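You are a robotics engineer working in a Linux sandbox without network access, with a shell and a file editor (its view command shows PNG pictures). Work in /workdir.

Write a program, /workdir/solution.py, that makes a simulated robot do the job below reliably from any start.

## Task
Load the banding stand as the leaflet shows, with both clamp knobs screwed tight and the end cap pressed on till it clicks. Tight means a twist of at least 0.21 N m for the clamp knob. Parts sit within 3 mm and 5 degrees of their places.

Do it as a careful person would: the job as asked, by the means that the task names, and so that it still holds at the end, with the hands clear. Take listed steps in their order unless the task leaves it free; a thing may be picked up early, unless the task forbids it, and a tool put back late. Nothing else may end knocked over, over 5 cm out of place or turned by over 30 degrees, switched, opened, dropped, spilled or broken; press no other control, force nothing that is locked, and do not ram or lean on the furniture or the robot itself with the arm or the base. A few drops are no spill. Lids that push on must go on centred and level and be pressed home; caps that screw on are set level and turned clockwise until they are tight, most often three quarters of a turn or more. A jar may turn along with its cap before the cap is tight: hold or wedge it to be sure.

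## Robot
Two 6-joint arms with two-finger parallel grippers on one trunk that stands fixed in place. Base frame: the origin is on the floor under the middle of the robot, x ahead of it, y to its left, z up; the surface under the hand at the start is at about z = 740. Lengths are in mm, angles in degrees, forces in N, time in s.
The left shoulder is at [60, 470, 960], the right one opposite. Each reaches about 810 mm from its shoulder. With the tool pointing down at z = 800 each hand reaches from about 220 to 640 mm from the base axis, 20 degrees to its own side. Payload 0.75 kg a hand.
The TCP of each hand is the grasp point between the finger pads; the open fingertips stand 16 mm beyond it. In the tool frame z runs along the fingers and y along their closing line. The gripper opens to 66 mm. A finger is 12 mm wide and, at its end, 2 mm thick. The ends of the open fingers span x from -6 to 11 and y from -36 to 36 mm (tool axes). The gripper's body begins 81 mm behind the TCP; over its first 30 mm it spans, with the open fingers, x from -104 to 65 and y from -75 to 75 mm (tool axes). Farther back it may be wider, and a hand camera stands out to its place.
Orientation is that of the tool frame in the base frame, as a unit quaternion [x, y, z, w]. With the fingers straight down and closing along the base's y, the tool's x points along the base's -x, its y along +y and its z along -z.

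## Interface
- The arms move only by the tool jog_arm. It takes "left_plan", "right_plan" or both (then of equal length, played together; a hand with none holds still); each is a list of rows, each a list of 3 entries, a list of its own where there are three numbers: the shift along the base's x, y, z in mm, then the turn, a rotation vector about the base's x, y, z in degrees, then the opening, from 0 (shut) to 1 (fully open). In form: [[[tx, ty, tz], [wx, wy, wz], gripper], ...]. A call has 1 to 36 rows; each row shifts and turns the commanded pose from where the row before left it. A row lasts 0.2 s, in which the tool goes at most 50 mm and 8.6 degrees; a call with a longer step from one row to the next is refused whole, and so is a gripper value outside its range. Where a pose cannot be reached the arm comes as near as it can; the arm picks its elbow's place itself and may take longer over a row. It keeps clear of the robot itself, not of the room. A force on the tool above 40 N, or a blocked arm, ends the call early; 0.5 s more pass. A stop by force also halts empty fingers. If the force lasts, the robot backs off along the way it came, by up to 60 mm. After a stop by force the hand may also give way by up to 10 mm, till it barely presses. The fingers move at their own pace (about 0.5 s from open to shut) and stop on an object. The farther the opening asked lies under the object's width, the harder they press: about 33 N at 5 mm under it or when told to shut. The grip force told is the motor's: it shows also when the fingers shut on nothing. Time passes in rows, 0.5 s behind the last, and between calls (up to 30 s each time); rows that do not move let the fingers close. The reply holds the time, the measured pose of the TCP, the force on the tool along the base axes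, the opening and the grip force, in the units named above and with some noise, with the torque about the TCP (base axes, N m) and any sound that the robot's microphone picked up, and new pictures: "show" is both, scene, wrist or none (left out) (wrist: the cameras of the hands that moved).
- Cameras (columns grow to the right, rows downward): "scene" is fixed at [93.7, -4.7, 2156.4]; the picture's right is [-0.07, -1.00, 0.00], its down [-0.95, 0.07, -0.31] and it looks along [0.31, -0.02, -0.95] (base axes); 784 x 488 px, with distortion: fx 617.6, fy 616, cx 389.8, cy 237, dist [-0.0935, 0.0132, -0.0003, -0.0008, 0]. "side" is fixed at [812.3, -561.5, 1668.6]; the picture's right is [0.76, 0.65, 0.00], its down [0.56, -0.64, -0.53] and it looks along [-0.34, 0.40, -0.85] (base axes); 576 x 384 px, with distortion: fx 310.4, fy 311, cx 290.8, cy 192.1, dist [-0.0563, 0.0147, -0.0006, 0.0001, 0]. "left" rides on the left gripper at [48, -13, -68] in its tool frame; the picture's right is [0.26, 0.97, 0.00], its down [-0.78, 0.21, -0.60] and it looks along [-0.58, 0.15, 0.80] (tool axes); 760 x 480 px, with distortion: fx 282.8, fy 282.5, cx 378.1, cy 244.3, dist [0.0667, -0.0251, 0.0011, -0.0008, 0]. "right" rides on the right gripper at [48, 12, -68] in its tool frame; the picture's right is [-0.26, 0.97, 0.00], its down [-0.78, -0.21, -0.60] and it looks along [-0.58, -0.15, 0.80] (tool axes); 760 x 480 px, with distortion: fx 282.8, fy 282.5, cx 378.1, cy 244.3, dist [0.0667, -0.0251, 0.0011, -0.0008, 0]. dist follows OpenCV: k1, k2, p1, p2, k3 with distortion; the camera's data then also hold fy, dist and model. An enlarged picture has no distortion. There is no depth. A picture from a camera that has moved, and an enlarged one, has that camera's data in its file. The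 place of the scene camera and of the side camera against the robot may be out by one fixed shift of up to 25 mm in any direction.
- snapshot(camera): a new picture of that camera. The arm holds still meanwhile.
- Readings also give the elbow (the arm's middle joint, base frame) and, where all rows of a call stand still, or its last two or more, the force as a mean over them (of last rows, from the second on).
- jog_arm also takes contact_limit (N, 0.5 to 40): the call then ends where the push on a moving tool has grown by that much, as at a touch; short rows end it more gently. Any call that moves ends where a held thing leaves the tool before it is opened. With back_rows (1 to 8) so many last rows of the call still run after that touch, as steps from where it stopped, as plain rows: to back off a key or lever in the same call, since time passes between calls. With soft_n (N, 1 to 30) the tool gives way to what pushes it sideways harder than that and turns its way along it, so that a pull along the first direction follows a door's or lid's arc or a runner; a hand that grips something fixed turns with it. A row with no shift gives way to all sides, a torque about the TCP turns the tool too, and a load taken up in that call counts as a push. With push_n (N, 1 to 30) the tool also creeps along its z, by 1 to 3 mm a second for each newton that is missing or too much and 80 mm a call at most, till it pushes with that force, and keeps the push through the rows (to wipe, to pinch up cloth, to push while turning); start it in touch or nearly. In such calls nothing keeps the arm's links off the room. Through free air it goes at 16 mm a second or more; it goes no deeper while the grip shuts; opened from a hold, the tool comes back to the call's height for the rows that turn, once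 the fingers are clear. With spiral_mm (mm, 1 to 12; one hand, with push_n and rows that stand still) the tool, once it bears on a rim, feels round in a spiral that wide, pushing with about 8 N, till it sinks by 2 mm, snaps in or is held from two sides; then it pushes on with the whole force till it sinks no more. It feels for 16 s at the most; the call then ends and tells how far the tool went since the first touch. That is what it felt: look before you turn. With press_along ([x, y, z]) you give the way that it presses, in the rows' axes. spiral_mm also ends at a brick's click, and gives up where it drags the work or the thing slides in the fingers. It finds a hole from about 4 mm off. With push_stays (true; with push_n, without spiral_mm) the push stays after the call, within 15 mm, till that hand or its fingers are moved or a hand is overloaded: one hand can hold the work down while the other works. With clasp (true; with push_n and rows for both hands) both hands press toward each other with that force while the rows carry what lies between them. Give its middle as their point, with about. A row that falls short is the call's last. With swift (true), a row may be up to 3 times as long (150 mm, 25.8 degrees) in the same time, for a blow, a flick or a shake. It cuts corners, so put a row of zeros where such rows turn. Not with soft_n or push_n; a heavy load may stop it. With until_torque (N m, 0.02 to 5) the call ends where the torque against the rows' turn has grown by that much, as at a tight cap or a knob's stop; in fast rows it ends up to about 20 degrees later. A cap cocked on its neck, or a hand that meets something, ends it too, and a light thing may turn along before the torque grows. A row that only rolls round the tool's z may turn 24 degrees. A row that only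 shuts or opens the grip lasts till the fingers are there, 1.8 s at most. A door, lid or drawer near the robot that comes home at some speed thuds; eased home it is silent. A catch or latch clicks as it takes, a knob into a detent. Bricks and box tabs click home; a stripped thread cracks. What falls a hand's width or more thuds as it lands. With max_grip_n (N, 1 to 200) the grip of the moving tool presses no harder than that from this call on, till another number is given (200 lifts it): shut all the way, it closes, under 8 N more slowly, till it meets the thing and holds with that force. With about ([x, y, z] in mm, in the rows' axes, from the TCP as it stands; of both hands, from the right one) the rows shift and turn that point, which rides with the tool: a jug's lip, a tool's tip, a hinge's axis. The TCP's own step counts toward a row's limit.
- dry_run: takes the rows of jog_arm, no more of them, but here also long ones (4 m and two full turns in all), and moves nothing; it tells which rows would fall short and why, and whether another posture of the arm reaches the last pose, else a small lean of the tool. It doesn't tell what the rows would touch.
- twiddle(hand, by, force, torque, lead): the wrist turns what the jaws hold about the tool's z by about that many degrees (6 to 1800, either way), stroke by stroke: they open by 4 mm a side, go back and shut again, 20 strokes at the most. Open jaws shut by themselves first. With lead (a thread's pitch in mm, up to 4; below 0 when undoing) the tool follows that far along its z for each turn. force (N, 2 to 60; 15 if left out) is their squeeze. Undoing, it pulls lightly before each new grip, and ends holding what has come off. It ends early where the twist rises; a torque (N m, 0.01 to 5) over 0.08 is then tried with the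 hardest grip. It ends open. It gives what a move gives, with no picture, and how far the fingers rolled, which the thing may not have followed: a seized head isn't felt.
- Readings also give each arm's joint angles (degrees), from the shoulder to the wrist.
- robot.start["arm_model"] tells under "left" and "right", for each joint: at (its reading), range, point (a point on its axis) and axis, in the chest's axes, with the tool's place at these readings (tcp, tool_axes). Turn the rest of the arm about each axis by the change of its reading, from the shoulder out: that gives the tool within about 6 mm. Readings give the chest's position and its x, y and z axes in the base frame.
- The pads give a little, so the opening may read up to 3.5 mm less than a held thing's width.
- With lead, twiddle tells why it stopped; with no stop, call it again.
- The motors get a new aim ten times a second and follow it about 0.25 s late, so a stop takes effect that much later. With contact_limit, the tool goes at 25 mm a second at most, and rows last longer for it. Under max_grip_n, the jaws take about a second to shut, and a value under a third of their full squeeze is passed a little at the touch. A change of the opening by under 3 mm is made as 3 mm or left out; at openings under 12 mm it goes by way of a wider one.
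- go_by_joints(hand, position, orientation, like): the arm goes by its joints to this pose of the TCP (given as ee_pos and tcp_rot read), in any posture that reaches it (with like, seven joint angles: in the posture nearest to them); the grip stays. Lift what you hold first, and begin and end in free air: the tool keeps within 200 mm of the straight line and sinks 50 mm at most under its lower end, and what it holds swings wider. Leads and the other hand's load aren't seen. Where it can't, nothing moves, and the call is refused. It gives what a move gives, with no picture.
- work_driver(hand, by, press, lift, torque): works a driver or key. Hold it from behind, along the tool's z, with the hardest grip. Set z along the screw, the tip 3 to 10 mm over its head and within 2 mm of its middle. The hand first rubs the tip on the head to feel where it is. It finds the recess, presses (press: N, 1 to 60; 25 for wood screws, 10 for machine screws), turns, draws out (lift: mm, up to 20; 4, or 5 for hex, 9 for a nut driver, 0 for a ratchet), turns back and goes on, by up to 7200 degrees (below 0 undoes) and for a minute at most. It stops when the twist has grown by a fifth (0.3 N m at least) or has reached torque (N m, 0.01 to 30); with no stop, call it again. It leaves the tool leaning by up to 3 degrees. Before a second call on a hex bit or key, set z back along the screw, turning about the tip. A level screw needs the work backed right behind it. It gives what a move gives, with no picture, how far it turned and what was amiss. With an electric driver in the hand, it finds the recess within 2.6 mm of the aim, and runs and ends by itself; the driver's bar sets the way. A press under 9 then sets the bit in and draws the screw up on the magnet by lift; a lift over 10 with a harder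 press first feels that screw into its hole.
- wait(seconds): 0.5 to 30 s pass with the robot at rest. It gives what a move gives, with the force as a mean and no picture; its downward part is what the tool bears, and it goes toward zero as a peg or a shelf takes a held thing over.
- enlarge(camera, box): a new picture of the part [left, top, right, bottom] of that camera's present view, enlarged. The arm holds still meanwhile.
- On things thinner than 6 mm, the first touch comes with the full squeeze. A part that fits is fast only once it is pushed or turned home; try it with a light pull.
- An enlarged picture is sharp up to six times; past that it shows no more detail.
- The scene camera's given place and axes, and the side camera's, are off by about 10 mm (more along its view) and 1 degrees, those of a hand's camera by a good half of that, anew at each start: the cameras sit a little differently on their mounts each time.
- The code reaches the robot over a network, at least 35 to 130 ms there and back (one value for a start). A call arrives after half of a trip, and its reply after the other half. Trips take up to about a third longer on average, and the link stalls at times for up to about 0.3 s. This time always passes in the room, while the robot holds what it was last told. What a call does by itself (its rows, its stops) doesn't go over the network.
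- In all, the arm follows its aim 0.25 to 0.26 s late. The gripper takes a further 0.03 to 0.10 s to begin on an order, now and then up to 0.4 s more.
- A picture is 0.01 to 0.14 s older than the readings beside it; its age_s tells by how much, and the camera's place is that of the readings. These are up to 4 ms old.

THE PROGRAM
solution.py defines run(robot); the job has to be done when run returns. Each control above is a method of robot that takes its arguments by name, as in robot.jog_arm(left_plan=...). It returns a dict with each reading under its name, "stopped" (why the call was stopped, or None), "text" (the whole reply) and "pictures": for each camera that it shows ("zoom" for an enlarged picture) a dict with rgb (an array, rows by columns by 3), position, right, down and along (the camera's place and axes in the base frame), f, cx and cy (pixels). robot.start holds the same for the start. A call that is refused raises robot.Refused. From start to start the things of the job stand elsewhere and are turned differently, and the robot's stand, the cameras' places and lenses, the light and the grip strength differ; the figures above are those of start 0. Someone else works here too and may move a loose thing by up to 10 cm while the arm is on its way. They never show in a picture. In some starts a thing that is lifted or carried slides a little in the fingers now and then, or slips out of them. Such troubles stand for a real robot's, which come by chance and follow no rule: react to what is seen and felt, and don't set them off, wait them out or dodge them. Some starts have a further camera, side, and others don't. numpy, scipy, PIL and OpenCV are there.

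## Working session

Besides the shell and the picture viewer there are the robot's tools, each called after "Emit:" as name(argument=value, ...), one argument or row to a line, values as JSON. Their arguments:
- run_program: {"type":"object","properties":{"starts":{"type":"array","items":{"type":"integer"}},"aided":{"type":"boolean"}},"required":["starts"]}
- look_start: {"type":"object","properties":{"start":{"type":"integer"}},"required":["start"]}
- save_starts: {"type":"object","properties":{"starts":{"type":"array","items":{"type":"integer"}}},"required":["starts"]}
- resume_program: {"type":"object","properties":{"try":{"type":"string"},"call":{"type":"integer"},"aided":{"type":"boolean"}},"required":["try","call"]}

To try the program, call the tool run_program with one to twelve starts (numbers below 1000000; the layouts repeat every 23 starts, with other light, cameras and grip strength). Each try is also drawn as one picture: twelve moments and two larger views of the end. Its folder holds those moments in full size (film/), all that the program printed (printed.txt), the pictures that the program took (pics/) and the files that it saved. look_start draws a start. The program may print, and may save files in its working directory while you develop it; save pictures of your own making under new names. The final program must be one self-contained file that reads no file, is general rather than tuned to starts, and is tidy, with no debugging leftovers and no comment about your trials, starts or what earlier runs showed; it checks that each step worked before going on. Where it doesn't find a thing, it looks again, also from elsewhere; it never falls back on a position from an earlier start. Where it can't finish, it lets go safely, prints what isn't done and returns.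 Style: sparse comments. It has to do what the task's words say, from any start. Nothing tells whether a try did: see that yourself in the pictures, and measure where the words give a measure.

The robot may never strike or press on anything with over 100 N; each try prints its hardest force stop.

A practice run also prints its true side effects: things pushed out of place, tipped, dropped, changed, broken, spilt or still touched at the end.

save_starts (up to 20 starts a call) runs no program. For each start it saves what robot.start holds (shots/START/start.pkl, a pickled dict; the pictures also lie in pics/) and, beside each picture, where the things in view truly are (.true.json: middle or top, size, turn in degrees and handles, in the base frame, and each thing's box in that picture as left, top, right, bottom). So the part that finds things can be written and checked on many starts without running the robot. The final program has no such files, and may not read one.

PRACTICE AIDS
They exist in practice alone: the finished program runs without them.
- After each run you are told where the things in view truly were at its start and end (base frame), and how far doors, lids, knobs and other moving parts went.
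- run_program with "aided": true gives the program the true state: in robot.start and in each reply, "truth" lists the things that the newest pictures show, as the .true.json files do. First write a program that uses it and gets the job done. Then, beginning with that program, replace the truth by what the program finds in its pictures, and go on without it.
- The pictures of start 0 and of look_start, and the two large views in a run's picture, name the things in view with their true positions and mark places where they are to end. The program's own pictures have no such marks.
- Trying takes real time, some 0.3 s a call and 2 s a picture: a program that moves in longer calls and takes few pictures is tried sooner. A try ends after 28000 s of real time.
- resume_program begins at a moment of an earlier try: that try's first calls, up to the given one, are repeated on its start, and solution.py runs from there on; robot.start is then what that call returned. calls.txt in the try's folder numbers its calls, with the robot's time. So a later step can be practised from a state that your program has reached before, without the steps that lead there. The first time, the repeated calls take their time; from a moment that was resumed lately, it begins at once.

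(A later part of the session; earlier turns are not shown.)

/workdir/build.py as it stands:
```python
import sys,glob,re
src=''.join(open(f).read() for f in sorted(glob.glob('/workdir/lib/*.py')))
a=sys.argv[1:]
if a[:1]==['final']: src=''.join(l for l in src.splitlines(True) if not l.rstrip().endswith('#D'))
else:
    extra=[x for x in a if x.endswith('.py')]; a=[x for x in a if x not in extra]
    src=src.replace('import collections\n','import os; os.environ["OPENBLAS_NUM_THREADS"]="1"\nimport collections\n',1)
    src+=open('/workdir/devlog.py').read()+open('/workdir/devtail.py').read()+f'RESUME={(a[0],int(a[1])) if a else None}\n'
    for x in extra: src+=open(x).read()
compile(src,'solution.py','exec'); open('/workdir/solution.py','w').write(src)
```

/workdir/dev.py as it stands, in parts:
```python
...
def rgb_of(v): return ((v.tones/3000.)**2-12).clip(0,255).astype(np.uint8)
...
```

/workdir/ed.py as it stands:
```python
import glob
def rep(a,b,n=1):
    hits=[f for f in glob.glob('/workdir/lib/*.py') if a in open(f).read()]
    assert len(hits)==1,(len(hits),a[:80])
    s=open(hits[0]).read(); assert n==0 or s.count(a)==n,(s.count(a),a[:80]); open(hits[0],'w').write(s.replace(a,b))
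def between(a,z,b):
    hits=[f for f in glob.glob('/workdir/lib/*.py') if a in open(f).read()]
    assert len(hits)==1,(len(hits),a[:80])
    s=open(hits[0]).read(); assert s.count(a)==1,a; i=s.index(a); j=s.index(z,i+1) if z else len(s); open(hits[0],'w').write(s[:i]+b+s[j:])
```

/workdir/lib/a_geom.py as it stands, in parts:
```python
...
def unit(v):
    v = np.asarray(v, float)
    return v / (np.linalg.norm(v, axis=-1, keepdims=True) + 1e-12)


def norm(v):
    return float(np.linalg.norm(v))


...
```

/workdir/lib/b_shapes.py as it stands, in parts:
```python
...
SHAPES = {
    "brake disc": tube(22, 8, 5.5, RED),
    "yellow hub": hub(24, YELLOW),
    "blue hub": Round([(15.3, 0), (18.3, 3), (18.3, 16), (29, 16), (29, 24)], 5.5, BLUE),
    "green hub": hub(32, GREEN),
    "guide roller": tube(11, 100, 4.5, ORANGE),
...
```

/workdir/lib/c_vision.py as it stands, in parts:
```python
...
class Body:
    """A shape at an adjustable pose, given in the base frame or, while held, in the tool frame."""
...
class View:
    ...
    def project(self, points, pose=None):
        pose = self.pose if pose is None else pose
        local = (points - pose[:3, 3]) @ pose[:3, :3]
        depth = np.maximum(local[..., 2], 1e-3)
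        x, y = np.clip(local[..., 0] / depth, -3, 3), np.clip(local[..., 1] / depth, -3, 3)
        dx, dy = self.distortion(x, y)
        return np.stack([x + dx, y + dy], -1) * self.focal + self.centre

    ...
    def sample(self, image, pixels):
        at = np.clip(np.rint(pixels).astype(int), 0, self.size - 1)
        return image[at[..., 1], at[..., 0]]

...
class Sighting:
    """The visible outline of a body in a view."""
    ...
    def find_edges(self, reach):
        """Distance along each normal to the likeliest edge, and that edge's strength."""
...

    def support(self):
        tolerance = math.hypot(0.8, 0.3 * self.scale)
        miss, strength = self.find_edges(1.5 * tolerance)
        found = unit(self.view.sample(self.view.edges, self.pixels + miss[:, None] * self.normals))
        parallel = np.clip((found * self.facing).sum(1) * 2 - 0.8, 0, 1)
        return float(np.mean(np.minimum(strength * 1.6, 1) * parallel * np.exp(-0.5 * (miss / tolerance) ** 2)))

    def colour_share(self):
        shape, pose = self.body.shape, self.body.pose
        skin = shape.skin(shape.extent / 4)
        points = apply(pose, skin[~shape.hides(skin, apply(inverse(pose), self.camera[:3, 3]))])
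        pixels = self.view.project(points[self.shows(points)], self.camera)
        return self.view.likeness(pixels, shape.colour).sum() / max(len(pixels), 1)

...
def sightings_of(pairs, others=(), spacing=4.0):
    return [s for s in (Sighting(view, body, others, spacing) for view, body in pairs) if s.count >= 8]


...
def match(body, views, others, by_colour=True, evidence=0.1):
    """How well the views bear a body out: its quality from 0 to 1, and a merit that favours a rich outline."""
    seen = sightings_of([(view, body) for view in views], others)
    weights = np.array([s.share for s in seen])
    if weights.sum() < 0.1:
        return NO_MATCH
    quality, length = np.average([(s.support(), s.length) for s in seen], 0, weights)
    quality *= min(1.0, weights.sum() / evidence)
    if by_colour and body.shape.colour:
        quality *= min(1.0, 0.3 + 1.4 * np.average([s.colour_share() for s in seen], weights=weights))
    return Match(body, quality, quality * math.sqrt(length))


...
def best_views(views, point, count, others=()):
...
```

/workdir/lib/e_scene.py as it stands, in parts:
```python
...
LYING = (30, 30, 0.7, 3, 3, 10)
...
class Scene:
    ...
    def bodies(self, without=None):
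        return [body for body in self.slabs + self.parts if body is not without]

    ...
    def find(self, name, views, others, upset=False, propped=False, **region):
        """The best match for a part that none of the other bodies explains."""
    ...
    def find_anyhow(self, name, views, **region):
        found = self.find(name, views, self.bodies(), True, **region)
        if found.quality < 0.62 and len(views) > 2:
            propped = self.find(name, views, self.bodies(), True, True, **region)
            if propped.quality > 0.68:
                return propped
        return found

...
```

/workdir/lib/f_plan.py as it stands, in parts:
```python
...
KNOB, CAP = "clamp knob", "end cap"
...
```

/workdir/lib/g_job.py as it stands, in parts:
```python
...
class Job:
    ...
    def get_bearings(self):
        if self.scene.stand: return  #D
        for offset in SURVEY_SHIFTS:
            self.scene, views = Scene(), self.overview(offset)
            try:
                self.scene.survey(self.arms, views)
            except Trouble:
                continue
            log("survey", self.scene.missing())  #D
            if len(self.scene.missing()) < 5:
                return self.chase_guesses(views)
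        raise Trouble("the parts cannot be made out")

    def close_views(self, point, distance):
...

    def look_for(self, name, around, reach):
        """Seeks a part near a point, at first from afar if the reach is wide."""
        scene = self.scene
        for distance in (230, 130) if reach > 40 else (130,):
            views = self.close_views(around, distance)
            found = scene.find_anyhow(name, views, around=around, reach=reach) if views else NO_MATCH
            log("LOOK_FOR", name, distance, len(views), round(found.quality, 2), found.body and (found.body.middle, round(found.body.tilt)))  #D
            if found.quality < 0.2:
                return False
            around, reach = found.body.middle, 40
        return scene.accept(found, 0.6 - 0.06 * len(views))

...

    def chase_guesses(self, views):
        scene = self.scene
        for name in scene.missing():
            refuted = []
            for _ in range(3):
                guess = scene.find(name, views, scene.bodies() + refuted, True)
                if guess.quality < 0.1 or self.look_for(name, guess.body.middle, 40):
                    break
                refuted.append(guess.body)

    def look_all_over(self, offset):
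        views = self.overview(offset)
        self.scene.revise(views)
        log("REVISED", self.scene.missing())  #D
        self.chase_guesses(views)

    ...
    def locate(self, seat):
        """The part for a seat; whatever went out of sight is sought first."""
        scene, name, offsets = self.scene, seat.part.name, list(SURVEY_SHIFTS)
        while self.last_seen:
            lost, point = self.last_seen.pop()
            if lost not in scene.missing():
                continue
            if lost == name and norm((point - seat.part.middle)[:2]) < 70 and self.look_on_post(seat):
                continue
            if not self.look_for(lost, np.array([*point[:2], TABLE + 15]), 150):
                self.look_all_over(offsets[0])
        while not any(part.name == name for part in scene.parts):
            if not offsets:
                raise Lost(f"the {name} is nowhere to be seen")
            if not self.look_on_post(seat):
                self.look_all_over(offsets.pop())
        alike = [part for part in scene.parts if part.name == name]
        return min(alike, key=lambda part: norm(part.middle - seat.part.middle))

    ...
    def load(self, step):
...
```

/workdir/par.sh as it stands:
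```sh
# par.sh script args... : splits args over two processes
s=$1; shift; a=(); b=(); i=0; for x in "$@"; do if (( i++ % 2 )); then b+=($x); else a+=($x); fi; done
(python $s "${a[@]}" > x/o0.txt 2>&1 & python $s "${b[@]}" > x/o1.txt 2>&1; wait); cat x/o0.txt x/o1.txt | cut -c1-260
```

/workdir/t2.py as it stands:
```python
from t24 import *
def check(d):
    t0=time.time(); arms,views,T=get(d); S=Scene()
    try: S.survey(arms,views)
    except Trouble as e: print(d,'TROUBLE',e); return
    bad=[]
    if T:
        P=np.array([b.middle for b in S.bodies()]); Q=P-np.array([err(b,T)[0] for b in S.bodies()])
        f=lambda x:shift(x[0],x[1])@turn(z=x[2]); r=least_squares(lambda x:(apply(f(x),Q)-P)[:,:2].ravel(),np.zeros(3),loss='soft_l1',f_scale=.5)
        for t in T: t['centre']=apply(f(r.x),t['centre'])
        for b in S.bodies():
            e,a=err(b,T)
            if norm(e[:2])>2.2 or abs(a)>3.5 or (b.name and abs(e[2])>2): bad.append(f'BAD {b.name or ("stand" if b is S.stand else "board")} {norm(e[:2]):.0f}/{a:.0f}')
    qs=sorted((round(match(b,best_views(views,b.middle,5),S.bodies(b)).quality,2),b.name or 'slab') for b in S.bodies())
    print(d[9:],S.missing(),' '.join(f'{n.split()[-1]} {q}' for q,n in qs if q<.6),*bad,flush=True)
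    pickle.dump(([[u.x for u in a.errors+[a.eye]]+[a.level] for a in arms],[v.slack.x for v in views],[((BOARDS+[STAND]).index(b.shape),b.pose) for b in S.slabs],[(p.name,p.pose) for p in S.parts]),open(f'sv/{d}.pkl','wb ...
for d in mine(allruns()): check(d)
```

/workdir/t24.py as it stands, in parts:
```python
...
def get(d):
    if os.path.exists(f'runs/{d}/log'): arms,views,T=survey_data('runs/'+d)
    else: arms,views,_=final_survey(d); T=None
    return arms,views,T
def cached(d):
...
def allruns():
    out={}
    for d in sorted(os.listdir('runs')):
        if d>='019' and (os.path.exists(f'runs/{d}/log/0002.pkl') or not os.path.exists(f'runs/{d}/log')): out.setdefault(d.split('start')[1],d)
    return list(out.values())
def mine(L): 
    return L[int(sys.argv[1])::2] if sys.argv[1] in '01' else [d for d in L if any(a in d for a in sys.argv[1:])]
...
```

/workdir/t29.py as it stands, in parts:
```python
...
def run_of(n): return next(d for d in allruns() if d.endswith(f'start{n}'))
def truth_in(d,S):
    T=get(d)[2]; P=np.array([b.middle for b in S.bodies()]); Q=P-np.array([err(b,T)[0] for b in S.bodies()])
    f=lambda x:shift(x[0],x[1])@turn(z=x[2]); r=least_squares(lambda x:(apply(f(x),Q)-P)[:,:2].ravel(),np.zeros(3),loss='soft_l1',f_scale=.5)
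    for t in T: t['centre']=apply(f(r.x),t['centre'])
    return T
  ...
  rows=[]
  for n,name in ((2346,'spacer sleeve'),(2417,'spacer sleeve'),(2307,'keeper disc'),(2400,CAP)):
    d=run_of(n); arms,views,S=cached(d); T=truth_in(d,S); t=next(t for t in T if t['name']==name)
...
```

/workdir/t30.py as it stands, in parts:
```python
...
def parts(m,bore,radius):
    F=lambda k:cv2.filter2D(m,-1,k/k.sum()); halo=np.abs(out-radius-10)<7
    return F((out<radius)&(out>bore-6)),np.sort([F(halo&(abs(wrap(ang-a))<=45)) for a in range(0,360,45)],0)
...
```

```bash
cd /workdir && cat > x/e95.py <<'EOF'
from ed import *
between('''    def support(self):''','''    def colour_share''','''    def support(self, strict=False):
        """The share of the outline that lies on edges; if strict, not on straight ones that run on past the body."""
        view, tolerance = self.view, math.hypot(0.8, 0.3 * self.scale)
        miss, strength = self.find_edges(1.5 * tolerance)
        found = unit(view.sample(view.edges, self.pixels + miss[:, None] * self.normals))
        parallel = np.clip((found * self.facing).sum(1) * 2 - 0.8, 0, 1)
        on_edge = np.minimum(strength * 1.6, 1) * parallel * np.exp(-0.5 * (miss / tolerance) ** 2)
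        if not strict:
            return float(on_edge.mean())
        steps = np.array(list(itertools.product((-2, 2), np.linspace(-0.15, 0.15, 5)))) * self.body.shape.extent
        beyond = self.pixels + self.scale * np.tensordot(steps, [self.normals[:, ::-1] * [1, -1], self.normals], 1)
        runs_on = np.clip((view.sample(view.edges, beyond) * self.facing).sum(-1).max(0) / 60 - 0.2, 0, 1)
        crowding = np.exp(-((self.pixels[:, None] - self.pixels) ** 2).sum(-1) / 8).sum(1)
        self.dbg = self.share, self.pixels - view.project(self.body.middle), on_edge, crowding, view.sample(view.edges, beyond), self.facing, strength  #D
        return float(np.average(on_edge * (1 - runs_on), weights=1 / crowding))

''')
rep('''[(s.support(), s.length) for s in seen]''','''[(s.support(by_colour and body.shape.extent < 20), s.length) for s in seen]''')
EOF
PYTHONPATH=. python x/e95.py; cat > t32.py <<'EOF'
from t29 import *
import dev
M=dev.match; got=[]
def spy(b,near,others,*a,**k):
    f=M(b,near,others,*a,**k)
    if f.body is not None:
        ss=sightings_of([(v,b) for v in near],others); [s.support(True) for s in ss]
        got.append((b.pose,b.middle,f.quality,[s.dbg for s in ss],min(1,.3+1.4*np.average([s.colour_share() for s in ss],weights=[s.share for s in ss])) if b.shape.colour else 1))
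    return f
dev.match=spy
for d in mine([d for d in allruns() if d[:3]!='028']):
    arms,views,S=cached(d); T=truth_in(d,S); rec=[]
    S.parts=[p for p in S.parts if p.name not in('spacer sleeve',CAP)]
    for n,ok in ((CAP,1),('spacer sleeve',1),(CAP,0),('spacer sleeve',0)):
        got.clear(); f=S.find(n,views,S.bodies(),True); t=next(t['centre'] for t in T if t['name']==n)
        if ok:
            S.parts.append(f.body)
            if norm(f.body.middle-t)>6: print('WRONG',d,n,f.quality)
        rec+=[(d,n,ok,*g) for g in got if (norm(g[1]-f.body.middle)<1e-6 if ok else norm(g[1]-t)>25)]
    pickle.dump(rec,open(f'sv/{d}.tf','wb'))
EOF
cat > t33.py <<'EOF'
import glob,pickle,numpy as np
np.set_printoptions(precision=2,suppress=True,linewidth=200)
R=sum([pickle.load(open(f,'rb')) for f in glob.glob('sv/*.tf')],[])
def q(per,k,mode,ps):
    v=[];W=[]
    for share,px,sup,crowd,e,facing,st in per:
        w=1/crowd; e=e/127.; dot=(e*facing).sum(-1); mag=np.linalg.norm(e,axis=-1); par=np.clip(dot/(mag+1e-6)*4-2.8,0,1)
        run=[np.clip(dot.max(0)*127/60-.2,0,1),np.clip((mag*par).max(0)*2-.2,0,1),np.clip((mag*par).max(0)/(st+.05)*1.6-.4,0,1)][mode]
        sup=sup*(1-k*run)
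        if ps!=1:
            a=np.arctan2(*px.T); K=np.maximum(np.cos(a[:,None]-np.arange(8)*np.pi/4),0)**4*w[:,None]; t=K.sum(0); s=np.average((sup@K/(t+1e-9))**ps,weights=t)**(1/ps)
        else: s=np.average(sup,weights=w)
        v.append(s); W.append(share)
    return np.average(v,weights=W)*min(1,sum(W)/1.8)
for a in ((0,0,1),(1,0,1),(1,1,1),(1,2,1),(.7,2,1),(1,2,.5)):
    B={}
    for r in R: B[r[:3]]=max(B.get(r[:3],0),q(r[6],*a)*r[7])
    sel=lambda n,ok:np.sort([v for k,v in B.items() if k[1][0]==n and k[2]==ok])
    print(a,*[x for n in 'se' for x in ('|',n,'T',sel(n,1)[[0,1,2,5,19]],'F',sel(n,0)[[-1,-2,-3,-19]])])
EOF
time bash par.sh t32.py 0 1; python t33.py
```

```text
(0, 0, 1) | s T [0.39 0.45 0.46 0.5  0.67] F [0.44 0.43 0.42 0.36] | e T [0.66 0.69 0.7  0.77 0.86] F [0.51 0.49 0.43 0.37]
(1, 0, 1) | s T [0.17 0.22 0.25 0.31 0.48] F [0.24 0.23 0.23 0.17] | e T [0.35 0.44 0.45 0.48 0.65] F [0.26 0.23 0.22 0.16]
(1, 1, 1) | s T [0.24 0.29 0.32 0.38 0.55] F [0.28 0.26 0.25 0.19] | e T [0.46 0.54 0.54 0.58 0.75] F [0.29 0.28 0.28 0.21]
(1, 2, 1) | s T [0.28 0.33 0.36 0.42 0.58] F [0.32 0.27 0.26 0.21] | e T [0.52 0.59 0.6  0.66 0.8 ] F [0.31 0.29 0.29 0.23]
(0.7, 2, 1) | s T [0.31 0.37 0.39 0.45 0.61] F [0.33 0.29 0.27 0.22] | e T [0.58 0.61 0.64 0.7  0.81] F [0.34 0.32 0.31 0.26]
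(1, 2, 0.5) | s T [0.25 0.31 0.35 0.41 0.57] F [0.24 0.22 0.22 0.17] | e T [0.5  0.57 0.59 0.65 0.8 ] F [0.28 0.28 0.24 0.2 ]
real	8m42.690s
user	17m5.284s
sys	0m3.179s
```

```bash
cd /workdir && cat > t34.py <<'EOF'
from t29 import *
rows=[]
for n in (10,33,2346,31):
    d=run_of(n); arms,views,S=cached(d); r=next(r for r in pickle.load(open(f'sv/{d}.tf','rb')) if r[1:3]==('spacer sleeve',1)); b=Body(SHAPES[r[1]],r[3],LYING); ims=[]
    for v in best_views(views,b.middle,5):
        s=Sighting(v,b); s.support(True); k=250/(52*s.scale); c=v.project(b.middle)
        im=cv2.warpAffine(rgb_of(v),np.array([[k,0,125-k*c[0]],[0,k,125-k*c[1]]]),(250,250),flags=cv2.INTER_CUBIC)
        for p,e in zip(*s.dbg[1:3]): cv2.circle(im,tuple(np.rint(p*k+125).astype(int)),1,(int(255*(1-e)),int(255*e),0),-1)
        ims.append(cv2.putText(im,f'{n} {s.support():.2f} {v.noise:.0f}',(2,12),0,.4,(255,255,0)))
    rows.append(np.hstack(ims))
cv2.imwrite('v/a.png',np.vstack(rows)[...,::-1])
EOF
python t34.py
```

```text
(no output)
```

View /workdir/v/a.png

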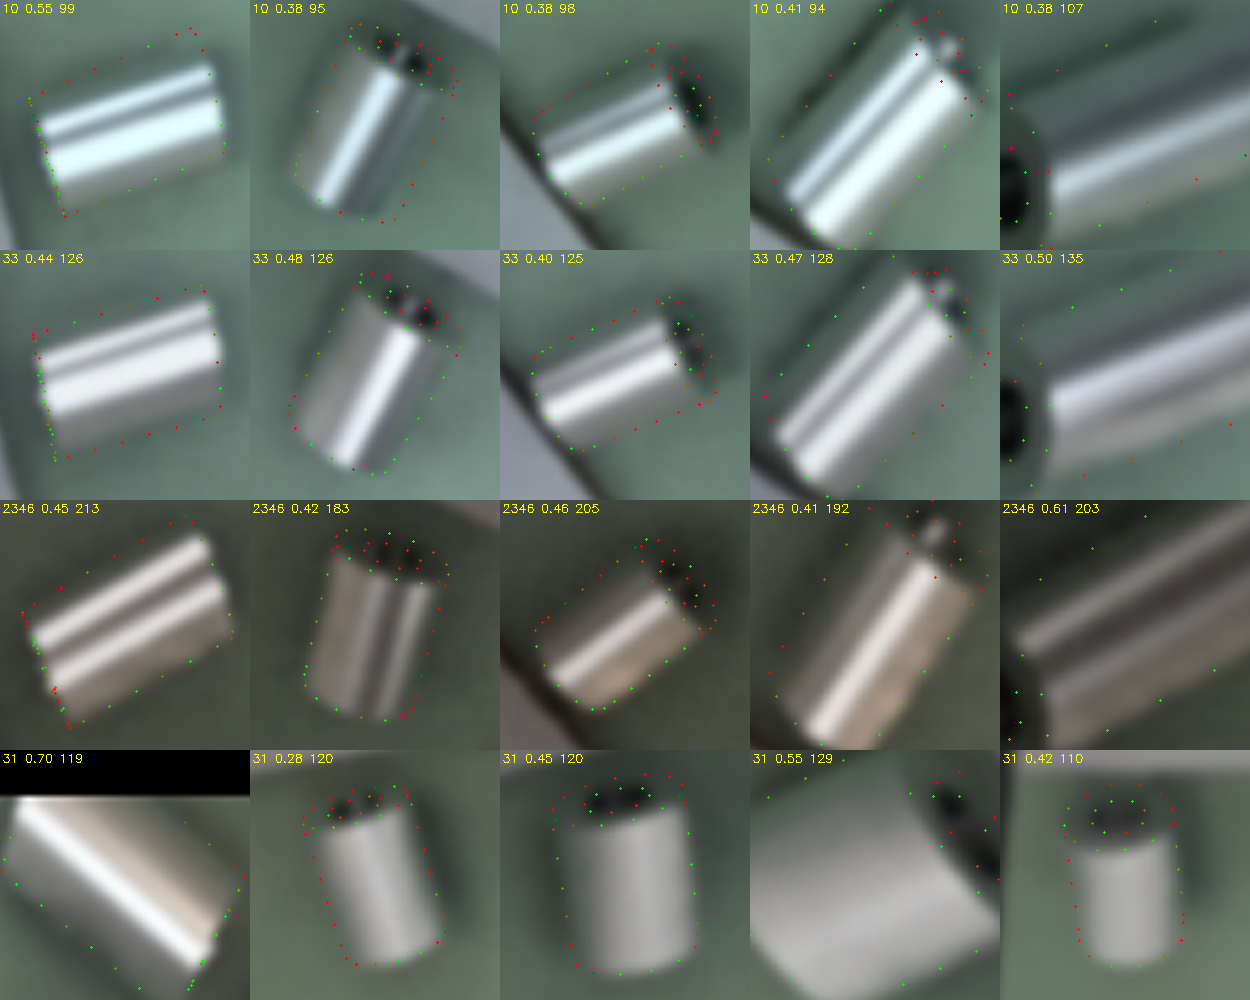

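```bash
cd /workdir && cat > x/e96.py <<'EOF'
from ed import *
between('''        runs_on = np.clip((view.sample''','''    def colour_share''','''        edges = view.sample(view.edges, beyond) / 127
        alike = np.linalg.norm(edges, axis=-1) * np.clip((unit(edges) * self.facing).sum(-1) * 4 - 2.8, 0, 1)
        runs_on = np.clip(1.6 * alike.max(0) / (strength + 0.05) - 0.4, 0, 1)
        crowding = np.exp(-((self.pixels[:, None] - self.pixels) ** 2).sum(-1) / 8).sum(1)
        return 1.15 * float(np.average(on_edge * (1 - runs_on), weights=1 / crowding))

''')
rep('''    quality *= min(1.0, weights.sum() / evidence)
''','''    quality *= min(1.0, weights.sum() / evidence)
    if body.shape is SHAPES["spacer sleeve"]:
        quality *= 1.15  # it mirrors the table, which hides some of its edges
''')
rep('''            if propped.quality > 0.68:''','''            if propped.quality > max(0.68, found.quality + 0.15):''')
rep('''    def look_for(self, name, around, reach):''','''    def look_for(self, name, around, reach, lenience=0.0):''')
rep('''0.6 - 0.06 * len(views))''','''0.6 - 0.06 * len(views) - lenience)''')
rep('''    def chase_guesses(self, views):''','''    def chase_guesses(self, views, urgent=None):''')
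rep('''                if guess.quality < 0.1 or self.look_for(name, guess.body.middle, 40):''','''                lenience = 0.1 * (name == urgent and not refuted)
                if guess.quality < 0.1 or self.look_for(name, guess.body.middle, 40, lenience):''')
rep('''    def look_all_over(self, offset):''','''    def look_all_over(self, offset, urgent=None):''')
rep('''        self.chase_guesses(views)

    def lose''','''        self.chase_guesses(views, urgent)

    def lose''')
rep('''                self.look_all_over(offsets.pop())''','''                offset = offsets.pop()
                self.look_all_over(offset, name if len(offsets) < 2 else None)''')
EOF
PYTHONPATH=. python x/e96.py; time bash par.sh t2.py start10 start33 start31 start2346 start9 start32 start2400 start2307 start8 start2417; python build.py
```

```text
8 []  BAD board 1/180
10 ['spacer sleeve'] 
9 [] sleeve 0.51
31 [] sleeve 0.56 BAD board 1/180
2400 [] sleeve 0.52 BAD board 1/180
32 ['spacer sleeve'] 
33 ['spacer sleeve']  BAD paper roll 2/-1
2307 [] knob 0.52 BAD board 0/-179
2346 [] sleeve 0.54 BAD board 1/-179
2417 [] 
real	2m32.621s
user	4m35.377s
sys	0m1.471s
```

```bash
cd /workdir && ls && python build.py && wc solution.py && cat sm.sh && ls -d */ | head -50
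```

```text
build.py
cal.pkl
cases.py
dev.py
devlog.py
devtail.py
ed.py
fake.py
fin.py
fp.py
lib
lint.py
m.py
mont.py
old
par.sh
pics
plot.py
q.py
rd.py
runs
shots
sl.sh
sm.sh
snd.py
solution.py
src
start0
sv
syn.py
t1.py
t10.py
t11.py
t12.py
t13.py
t14.py
t15.py
t16.py
t17.py
t18.py
t19.py
t2.py
t20.py
t21.py
t22.py
t23.py
t24.py
t25.py
t26.py
t27.py
t28.py
t29.py
t3.py
t30.py
t31.py
t32.py
t33.py
t34.py
t4.py
t5.py
t6.py
t7.py
t8.py
t9.py
tt.py
v
x
  2139  12318 103630 solution.py
for d in /workdir/runs/$1*; do echo "## $(basename $d)"; grep -E "survey|TROUBLE|LOOK_|REVISED|REFIT|HEARD|END|Error|Traceback|STOP${2:+|$2}" $d/out.txt | cut -c1-150; grep -v "^Trying" $d/printed.txt | tail -2; done
lib/
old/
pics/
runs/
shots/
src/
start0/
sv/
v/
x/
```

Emit:
run_program(
  starts=[2307,2326,2337,2346,2392,2400,10,33],
  aided=true,
)

```text
start 2307: the program ran to its end; ended at 517 s after 295 calls; force stops 0; side effects: none; picture: runs/035_start2307/film.png
truly, at the start (base frame, mm): stand base middle [532.0, -124.0, 813.0], turned -83.0 degrees; brake disc middle [466.0, 129.0, 752.0], turned -74.0 degrees; yellow hub middle [491.0, -587.0, 759.0], turned 62.0 degrees; bundling film reel middle [502.0, 327.0, 798.0], turned -74.0 degrees; blue hub middle [441.0, 215.0, 760.0], turned -74.0 degrees; guide roller middle [552.0, 154.0, 798.0], turned -74.0 degrees; spacer sleeve middle [461.0, -347.0, 763.0], turned -114.0 degrees; green hub middle [404.0, 320.0, 764.0], turned -139.0 degrees; paper band roll middle [633.0, -544.0, 763.0], turned -80.0 degrees; keeper disc middle [476.0, -417.0, 752.0], turned -161.0 degrees; clamp knob middle [527.0, 241.0, 755.0], turned 106.0 degrees; clamp knob middle [536.0, -336.0, 755.0], turned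 -130.0 degrees; end cap middle [628.0, -329.0, 755.0], turned 48.0 degrees; hub board middle [484.0, 228.0, 753.0], turned -74.0 degrees; hub board middle [559.0, -443.0, 753.0], turned -83.0 degrees
truly, at the end (base frame, mm): stand base middle [532.0, -124.0, 813.0], turned -83.0 degrees; brake disc middle [520.0, -24.0, 758.0], turned 179.0 degrees; yellow hub middle [491.0, -587.0, 759.0], turned 62.0 degrees; bundling film reel middle [502.0, 327.0, 798.0], turned -74.0 degrees; blue hub middle [441.0, 215.0, 760.0], turned -74.0 degrees; guide roller middle [552.0, 154.0, 798.0], turned -74.0 degrees; spacer sleeve middle [544.0, -223.0, 769.0], turned 166.0 degrees; green hub middle [404.0, 320.0, 764.0], turned -139.0 degrees; paper band roll middle [633.0, -544.0, 763.0], turned -80.0 degrees; keeper disc middle [476.0, -417.0, 752.0], turned -161.0 degrees; clamp knob middle [527.0, 241.0, 755.0], turned 106.0 degrees; clamp knob middle [536.0, -336.0, 755.0], turned -130.0 degrees; end cap middle [628.0, -329.0, 755.0], turned 48.0 degrees; hub board middle [484.0, 228.0, 753.0], turned -74.0 degrees; hub board middle [559.0, -443.0, 753.0], turned -83.0 degrees
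Trying again: there is no way to grasp the green hub.
Trying again: there is no way to grasp the green hub.
Trying again: there is no way to grasp the green hub.
Trying again: there is no way to grasp the green hub.
Trying again: there is no way to grasp the green hub.
Trying again: there is no way to grasp the green hub.
Trying again: there is no way to grasp the green hub.
Trying again: there is no way to grasp the green hub.
Cannot finish: there is no way to grasp the green hub. Not done: green hub, yellow hub, paper roll, film reel, guide roller, keeper disc, blue hub, end cap, clamp knob, clamp knob.

start 2326: the program ran to its end; ended at 1228 s after 755 calls; force stops 0; side effects: none; picture: runs/035_start2326/film.png
truly, at the start (base frame, mm): stand base middle [551.0, -43.0, 813.0], turned -89.0 degrees; brake disc middle [525.0, 185.0, 752.0], turned -78.0 degrees; yellow hub middle [495.0, -503.0, 760.0], turned 158.0 degrees; bundling film reel middle [560.0, 404.0, 798.0], turned -158.0 degrees; blue hub middle [506.0, 273.0, 760.0], turned -78.0 degrees; guide roller middle [613.0, 204.0, 798.0], turned -78.0 degrees; spacer sleeve middle [619.0, -353.0, 763.0], turned 96.0 degrees; green hub middle [433.0, 402.0, 762.0], turned 10.0 degrees; paper band roll middle [661.0, -498.0, 760.0], turned -170.0 degrees; keeper disc middle [482.0, -381.0, 752.0], turned -60.0 degrees; clamp knob middle [443.0, 322.0, 753.0], turned -174.0 degrees; clamp knob middle [512.0, -236.0, 752.0], turned 23.0 degrees; end cap middle [577.0, -331.0, 755.0], turned 79.0 degrees; hub board middle [550.0, 283.0, 753.0], turned -78.0 degrees; hub board middle [565.0, -372.0, 753.0], turned -89.0 degrees
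truly, at the end (base frame, mm): stand base middle [548.0, -44.0, 813.0], turned -90.0 degrees; brake disc middle [547.0, 56.0, 758.0], turned -153.0 degrees; yellow hub middle [548.0, 57.0, 774.0], turned -53.0 degrees; bundling film reel middle [547.0, 57.0, 820.0], turned 140.0 degrees; blue hub middle [547.0, 57.0, 866.0], turned -132.0 degrees; guide roller middle [548.0, -43.0, 804.0], turned -149.0 degrees; spacer sleeve middle [550.0, -144.0, 769.0], turned 100.0 degrees; green hub middle [549.0, -144.0, 800.0], turned -107.0 degrees; paper band roll middle [549.0, -144.0, 807.0], turned 133.0 degrees; keeper disc middle [549.0, -143.0, 826.0], turned 171.0 degrees; clamp knob middle [548.0, 56.0, 885.0], turned 176.0 degrees; clamp knob middle [549.0, -144.0, 837.0], turned -163.0 degrees; end cap middle [548.0, -44.0, 862.0], turned 126.0 degrees; hub board middle [565.0, -372.0, 753.0], turned -89.0 degrees; hub board middle [550.0, 283.0, 753.0], turned -78.0 degrees
The stand is loaded, the end cap has clicked and both knobs are tight.

start 2337: the program ran to its end; ended at 1091 s after 645 calls; force stops 0; side effects: none; picture: runs/035_start2337/film.png
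truly, at the start (base frame, mm): stand base middle [464.0, -149.0, 813.0], turned -10.0 degrees; brake disc middle [468.0, 298.0, 749.0], turned 90.0 degrees; yellow hub middle [397.0, -533.0, 760.0], turned 28.0 degrees; bundling film reel middle [688.0, 316.0, 794.0], turned -125.0 degrees; blue hub middle [518.0, 202.0, 760.0], turned -96.0 degrees; guide roller middle [598.0, 103.0, 798.0], turned -96.0 degrees; spacer sleeve middle [604.0, -401.0, 755.0], turned 87.0 degrees; green hub middle [549.0, 284.0, 764.0], turned -165.0 degrees; paper band roll middle [507.0, -466.0, 763.0], turned 141.0 degrees; keeper disc middle [467.0, -323.0, 752.0], turned 24.0 degrees; clamp knob middle [607.0, 192.0, 755.0], turned 84.0 degrees; clamp knob middle [439.0, -403.0, 755.0], turned -69.0 degrees; end cap middle [588.0, -511.0, 747.0], turned 23.0 degrees; hub board middle [493.0, -439.0, 753.0], turned -96.0 degrees; hub board middle [563.0, 197.0, 753.0], turned -96.0 degrees
truly, at the end (base frame, mm): stand base middle [463.0, -149.0, 813.0], turned -10.0 degrees; brake disc middle [365.0, -132.0, 758.0], turned -160.0 degrees; yellow hub middle [364.0, -132.0, 774.0], turned 39.0 degrees; bundling film reel middle [364.0, -131.0, 820.0], turned 180.0 degrees; blue hub middle [365.0, -131.0, 866.0], turned 165.0 degrees; guide roller middle [463.0, -149.0, 804.0], turned -156.0 degrees; spacer sleeve middle [562.0, -166.0, 769.0], turned 144.0 degrees; green hub middle [561.0, -167.0, 800.0], turned 125.0 degrees; paper band roll middle [562.0, -167.0, 807.0], turned 150.0 degrees; keeper disc middle [561.0, -166.0, 826.0], turned 64.0 degrees; clamp knob middle [364.0, -131.0, 885.0], turned -108.0 degrees; clamp knob middle [561.0, -167.0, 837.0], turned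 -104.0 degrees; end cap middle [463.0, -149.0, 862.0], turned 93.0 degrees; hub board middle [493.0, -439.0, 753.0], turned -96.0 degrees
The stand is loaded, the end cap has clicked and both knobs are tight.

start 2346: the program ran to its end; ended at 1206 s after 721 calls; force stops 0; side effects: none; picture: runs/035_start2346/film.png
truly, at the start (base frame, mm): stand base middle [477.0, -143.0, 813.0], turned 17.0 degrees; brake disc middle [497.0, 144.0, 752.0], turned -84.0 degrees; yellow hub middle [533.0, -522.0, 760.0], turned -82.0 degrees; bundling film reel middle [561.0, 366.0, 798.0], turned -160.0 degrees; blue hub middle [487.0, 233.0, 760.0], turned -84.0 degrees; guide roller middle [586.0, 153.0, 798.0], turned -84.0 degrees; spacer sleeve middle [584.0, -265.0, 750.0], turned -166.0 degrees; green hub middle [458.0, 338.0, 764.0], turned 151.0 degrees; paper band roll middle [623.0, -537.0, 763.0], turned -103.0 degrees; keeper disc middle [519.0, -408.0, 752.0], turned 29.0 degrees; clamp knob middle [576.0, 243.0, 755.0], turned 96.0 degrees; clamp knob middle [635.0, -387.0, 755.0], turned 9.0 degrees; end cap middle [446.0, -357.0, 747.0], turned -162.0 degrees; hub board middle [532.0, 238.0, 753.0], turned -84.0 degrees; hub board middle [565.0, -427.0, 753.0], turned -82.0 degrees
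truly, at the end (base frame, mm): stand base middle [477.0, -144.0, 813.0], turned 17.0 degrees; brake disc middle [381.0, -174.0, 758.0], turned 166.0 degrees; yellow hub middle [381.0, -173.0, 774.0], turned 77.0 degrees; bundling film reel middle [382.0, -173.0, 820.0], turned 130.0 degrees; blue hub middle [382.0, -173.0, 866.0], turned -143.0 degrees; guide roller middle [477.0, -143.0, 804.0], turned -141.0 degrees; spacer sleeve middle [573.0, -114.0, 769.0], turned 22.0 degrees; green hub middle [571.0, -114.0, 800.0], turned 71.0 degrees; paper band roll middle [570.0, -114.0, 807.0], turned -54.0 degrees; keeper disc middle [573.0, -113.0, 826.0], turned 47.0 degrees; clamp knob middle [381.0, -173.0, 885.0], turned -114.0 degrees; clamp knob middle [572.0, -114.0, 837.0], turned -82.0 degrees; end cap middle [477.0, -144.0, 862.0], turned -149.0 degrees; hub board middle [532.0, 238.0, 753.0], turned -84.0 degrees; hub board middle [565.0, -427.0, 753.0], turned -82.0 degrees
The stand is loaded, the end cap has clicked and both knobs are tight.

start 2392: the program ran to its end; ended at 1226 s after 761 calls; force stops 0; side effects: none; picture: runs/035_start2392/film.png
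truly, at the start (base frame, mm): stand base middle [477.0, -143.0, 813.0], turned 17.0 degrees; brake disc middle [497.0, 144.0, 752.0], turned -84.0 degrees; yellow hub middle [533.0, -522.0, 760.0], turned -82.0 degrees; bundling film reel middle [561.0, 366.0, 798.0], turned -160.0 degrees; blue hub middle [487.0, 233.0, 760.0], turned -84.0 degrees; guide roller middle [586.0, 153.0, 798.0], turned -84.0 degrees; spacer sleeve middle [584.0, -265.0, 750.0], turned -166.0 degrees; green hub middle [458.0, 338.0, 764.0], turned 151.0 degrees; paper band roll middle [623.0, -537.0, 763.0], turned -103.0 degrees; keeper disc middle [519.0, -408.0, 752.0], turned 29.0 degrees; clamp knob middle [576.0, 243.0, 755.0], turned 96.0 degrees; clamp knob middle [635.0, -387.0, 755.0], turned 9.0 degrees; end cap middle [446.0, -357.0, 747.0], turned -162.0 degrees; hub board middle [532.0, 238.0, 753.0], turned -84.0 degrees; hub board middle [565.0, -427.0, 753.0], turned -82.0 degrees
truly, at the end (base frame, mm): stand base middle [477.0, -144.0, 813.0], turned 17.0 degrees; brake disc middle [382.0, -173.0, 758.0], turned 165.0 degrees; yellow hub middle [382.0, -173.0, 774.0], turned -22.0 degrees; bundling film reel middle [382.0, -174.0, 820.0], turned 130.0 degrees; blue hub middle [382.0, -173.0, 866.0], turned -143.0 degrees; guide roller middle [477.0, -144.0, 804.0], turned -150.0 degrees; green hub middle [572.0, -114.0, 800.0], turned 93.0 degrees; paper band roll middle [572.0, -114.0, 807.0], turned -54.0 degrees; keeper disc middle [573.0, -113.0, 826.0], turned 38.0 degrees; clamp knob middle [382.0, -173.0, 885.0], turned -96.0 degrees; clamp knob middle [573.0, -114.0, 837.0], turned -81.0 degrees; end cap middle [477.0, -144.0, 862.0], turned -152.0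 degrees; hub board middle [532.0, 238.0, 753.0], turned -84.0 degrees; hub board middle [565.0, -427.0, 753.0], turned -82.0 degrees
The stand is loaded, the end cap has clicked and both knobs are tight.

start 2400: the program ran to its end; ended at 1283 s after 787 calls; force stops 0; side effects: none; picture: runs/035_start2400/film.png
truly, at the start (base frame, mm): stand base middle [482.0, -96.0, 813.0], turned 9.0 degrees; brake disc middle [485.0, 180.0, 752.0], turned -91.0 degrees; yellow hub middle [477.0, -491.0, 760.0], turned -177.0 degrees; bundling film reel middle [577.0, 359.0, 798.0], turned -91.0 degrees; blue hub middle [486.0, 270.0, 760.0], turned -91.0 degrees; guide roller middle [575.0, 179.0, 798.0], turned -91.0 degrees; spacer sleeve middle [634.0, -409.0, 750.0], turned 89.0 degrees; green hub middle [462.0, 409.0, 762.0], turned -146.0 degrees; paper band roll middle [562.0, -514.0, 763.0], turned -22.0 degrees; keeper disc middle [429.0, -356.0, 752.0], turned -36.0 degrees; clamp knob middle [640.0, 399.0, 747.0], turned 101.0 degrees; clamp knob middle [548.0, -357.0, 755.0], turned -22.0 degrees; end cap middle [639.0, -367.0, 747.0], turned -56.0 degrees; hub board middle [519.0, -385.0, 753.0], turned -91.0 degrees
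truly, at the end (base frame, mm): stand base middle [482.0, -96.0, 813.0], turned 9.0 degrees; yellow hub middle [383.0, -111.0, 774.0], turned -89.0 degrees; bundling film reel middle [384.0, -111.0, 820.0], turned -167.0 degrees; blue hub middle [383.0, -111.0, 866.0], turned 179.0 degrees; guide roller middle [482.0, -95.0, 804.0], turned 178.0 degrees; spacer sleeve middle [581.0, -80.0, 769.0], turned 11.0 degrees; green hub middle [580.0, -80.0, 800.0], turned 49.0 degrees; paper band roll middle [580.0, -81.0, 807.0], turned 57.0 degrees; keeper disc middle [580.0, -81.0, 826.0], turned -145.0 degrees; clamp knob middle [383.0, -111.0, 885.0], turned -105.0 degrees; clamp knob middle [581.0, -80.0, 837.0], turned -95.0 degrees; end cap middle [482.0, -96.0, 862.0], turned -8.0 degrees; hub board middle [520.0, -385.0, 753.0], turned -92.0 degrees; hub board middle [531.0, 270.0, 753.0], turned -91.0 degrees
The stand is loaded, the end cap has clicked and both knobs are tight.

start 10: the program ran to its end; ended at 1204 s after 700 calls; force stops 0; side effects: none; picture: runs/035_start10/film.png
truly, at the start (base frame, mm): stand base middle [485.0, -157.0, 813.0], turned -179.0 degrees; brake disc middle [485.0, 100.0, 752.0], turned -87.0 degrees; yellow hub middle [465.0, -498.0, 760.0], turned 126.0 degrees; bundling film reel middle [620.0, 323.0, 795.0], turned 51.0 degrees; blue hub middle [480.0, 190.0, 760.0], turned -87.0 degrees; guide roller middle [574.0, 105.0, 798.0], turned -87.0 degrees; spacer sleeve middle [580.0, -292.0, 750.0], turned 0.0 degrees; green hub middle [436.0, 317.0, 764.0], turned -109.0 degrees; paper band roll middle [607.0, -581.0, 762.0], turned 85.0 degrees; keeper disc middle [438.0, -388.0, 749.0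], turned 92.0 degrees; clamp knob middle [570.0, 195.0, 755.0], turned 93.0 degrees; clamp knob middle [649.0, -386.0, 747.0], turned -137.0 degrees; end cap middle [536.0, -323.0, 755.0], turned -177.0 degrees; hub board middle [525.0, 192.0, 753.0], turned -87.0 degrees; hub board middle [544.0, -448.0, 753.0], turned -88.0 degrees
truly, at the end (base frame, mm): stand base middle [484.0, -157.0, 813.0], turned -179.0 degrees; yellow hub middle [584.0, -154.0, 774.0], turned -75.0 degrees; bundling film reel middle [584.0, -154.0, 820.0], turned -62.0 degrees; blue hub middle [585.0, -154.0, 866.0], turned -152.0 degrees; guide roller middle [484.0, -157.0, 804.0], turned -124.0 degrees; spacer sleeve middle [385.0, -160.0, 769.0], turned -42.0 degrees; green hub middle [384.0, -159.0, 800.0], turned -48.0 degrees; paper band roll middle [384.0, -159.0, 807.0], turned -164.0 degrees; keeper disc middle [383.0, -160.0, 826.0], turned 153.0 degrees; clamp knob middle [584.0, -155.0, 885.0], turned -90.0 degrees; clamp knob middle [384.0, -160.0, 837.0], turned 175.0 degrees; end cap middle [484.0, -157.0, 862.0], turned -107.0 degrees; hub board middle [544.0, -448.0, 753.0], turned -88.0 degrees
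The stand is loaded, the end cap has clicked and both knobs are tight.

start 33: the program ran to its end; ended at 1192 s after 718 calls; force stops 0; side effects: none; picture: runs/035_start33/film.png
truly, at the start (base frame, mm): stand base middle [485.0, -157.0, 813.0], turned -179.0 degrees; brake disc middle [485.0, 100.0, 752.0], turned -87.0 degrees; yellow hub middle [465.0, -498.0, 760.0], turned 126.0 degrees; bundling film reel middle [620.0, 323.0, 795.0], turned 51.0 degrees; blue hub middle [480.0, 190.0, 760.0], turned -87.0 degrees; guide roller middle [574.0, 105.0, 798.0], turned -87.0 degrees; spacer sleeve middle [580.0, -292.0, 750.0], turned 0.0 degrees; green hub middle [436.0, 317.0, 764.0], turned -109.0 degrees; paper band roll middle [607.0, -581.0, 762.0], turned 85.0 degrees; keeper disc middle [438.0, -388.0, 749.0], turned 92.0 degrees; clamp knob middle [570.0, 195.0, 755.0], turned 93.0 degrees; clamp knob middle [649.0, -386.0, 747.0], turned -137.0 degrees; end cap middle [536.0, -323.0, 755.0], turned -177.0 degrees; hub board middle [525.0, 192.0, 753.0], turned -87.0 degrees; hub board middle [544.0, -448.0, 753.0], turned -88.0 degrees
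truly, at the end (base frame, mm): stand base middle [484.0, -158.0, 813.0], turned -179.0 degrees; brake disc middle [584.0, -156.0, 758.0], turned -39.0 degrees; yellow hub middle [584.0, -155.0, 774.0], turned 115.0 degrees; bundling film reel middle [585.0, -155.0, 820.0], turned -61.0 degrees; blue hub middle [584.0, -156.0, 866.0], turned -147.0 degrees; guide roller middle [485.0, -158.0, 804.0], turned -123.0 degrees; spacer sleeve middle [384.0, -160.0, 769.0], turned -58.0 degrees; green hub middle [385.0, -160.0, 800.0], turned -50.0 degrees; paper band roll middle [385.0, -159.0, 807.0], turned -155.0 degrees; keeper disc middle [385.0, -160.0, 826.0], turned 151.0 degrees; clamp knob middle [584.0, -156.0, 885.0], turned -87.0 degrees; clamp knob middle [384.0, -160.0, 837.0], turned 179.0 degrees; end cap middle [484.0, -158.0, 862.0], turned -112.0 degrees; hub board middle [544.0, -448.0, 753.0], turned -88.0 degrees
The stand is loaded, the end cap has clicked and both knobs are tight.
```

```bash
cd /workdir && bash sm.sh 035 | cut -c1-170
```

```text
## 035_start10
57 survey []
341 HEARD snap
700 END t 1204.4 cpu 97
The stand is loaded, the end cap has clicked and both knobs are tight.
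## 035_start2307
57 survey []
105 TROUBLE there is no way to grasp the green hub
112 LOOK_FOR green hub 230 3 0.77 (array([399.6, 319.3, 764.2]), 0)
118 LOOK_FOR green hub 130 3 0.77 (array([399.6, 319.3, 764.4]), 0)
118 TROUBLE there is no way to grasp the green hub
125 LOOK_FOR green hub 230 3 0.76 (array([399.9, 319.4, 764.1]), 0)
131 LOOK_FOR green hub 130 3 0.78 (array([399.8, 319.3, 764.4]), 0)
131 TROUBLE there is no way to grasp the green hub
186 REVISED []
186 TROUBLE there is no way to grasp the green hub
193 LOOK_FOR green hub 230 3 0.79 (array([399.7, 319.4, 764.1]), 0)
199 LOOK_FOR green hub 130 3 0.77 (array([399.8, 319.3, 764.4]), 0)
199 TROUBLE there is no way to grasp the green hub
206 LOOK_FOR green hub 230 3 0.77 (array([399.8, 319.4, 764.1]), 0)
212 LOOK_FOR green hub 130 3 0.79 (array([399.7, 319.3, 764.4]), 0)
212 TROUBLE there is no way to grasp the green hub
267 REVISED []
267 TROUBLE there is no way to grasp the green hub
274 LOOK_FOR green hub 230 3 0.77 (array([399.9, 319.3, 764.1]), 0)
280 LOOK_FOR green hub 130 3 0.76 (array([399.6, 319.4, 764.4]), 0)
280 TROUBLE there is no way to grasp the green hub
287 LOOK_FOR green hub 230 3 0.77 (array([399.7, 319.4, 764.1]), 0)
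293 LOOK_FOR green hub 130 3 0.79 (array([399.7, 319.4, 764.4]), 0)
293 TROUBLE there is no way to grasp the green hub
295 END t 517.1 cpu 60
Cannot finish: there is no way to grasp the green hub. Not done: green hub, yellow hub, paper roll, film reel, guide roller, keeper disc, blue hub, end cap, clamp knob, c
## 035_start2326
57 survey []
342 HEARD snap
755 END t 1227.7 cpu 92
The stand is loaded, the end cap has clicked and both knobs are tight.
## 035_start2337
57 survey []
322 HEARD snap
645 END t 1090.8 cpu 91
The stand is loaded, the end cap has clicked and both knobs are tight.
## 035_start2346
57 survey []
350 HEARD snap
721 END t 1205.6 cpu 101
The stand is loaded, the end cap has clicked and both knobs are tight.
## 035_start2392
57 survey []
361 HEARD snap
761 END t 1226.1 cpu 101
The stand is loaded, the end cap has clicked and both knobs are tight.
## 035_start2400
57 survey []
344 HEARD snap
787 END t 1282.8 cpu 103
The stand is loaded, the end cap has clicked and both knobs are tight.
## 035_start33
57 survey ['spacer sleeve']
63 LOOK_FOR spacer sleeve 130 3 0.58 (array([ 580.5, -294.1,  751.7]), 90)
352 HEARD snap
718 END t 1191.5 cpu 118
The stand is loaded, the end cap has clicked and both knobs are tight.
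```

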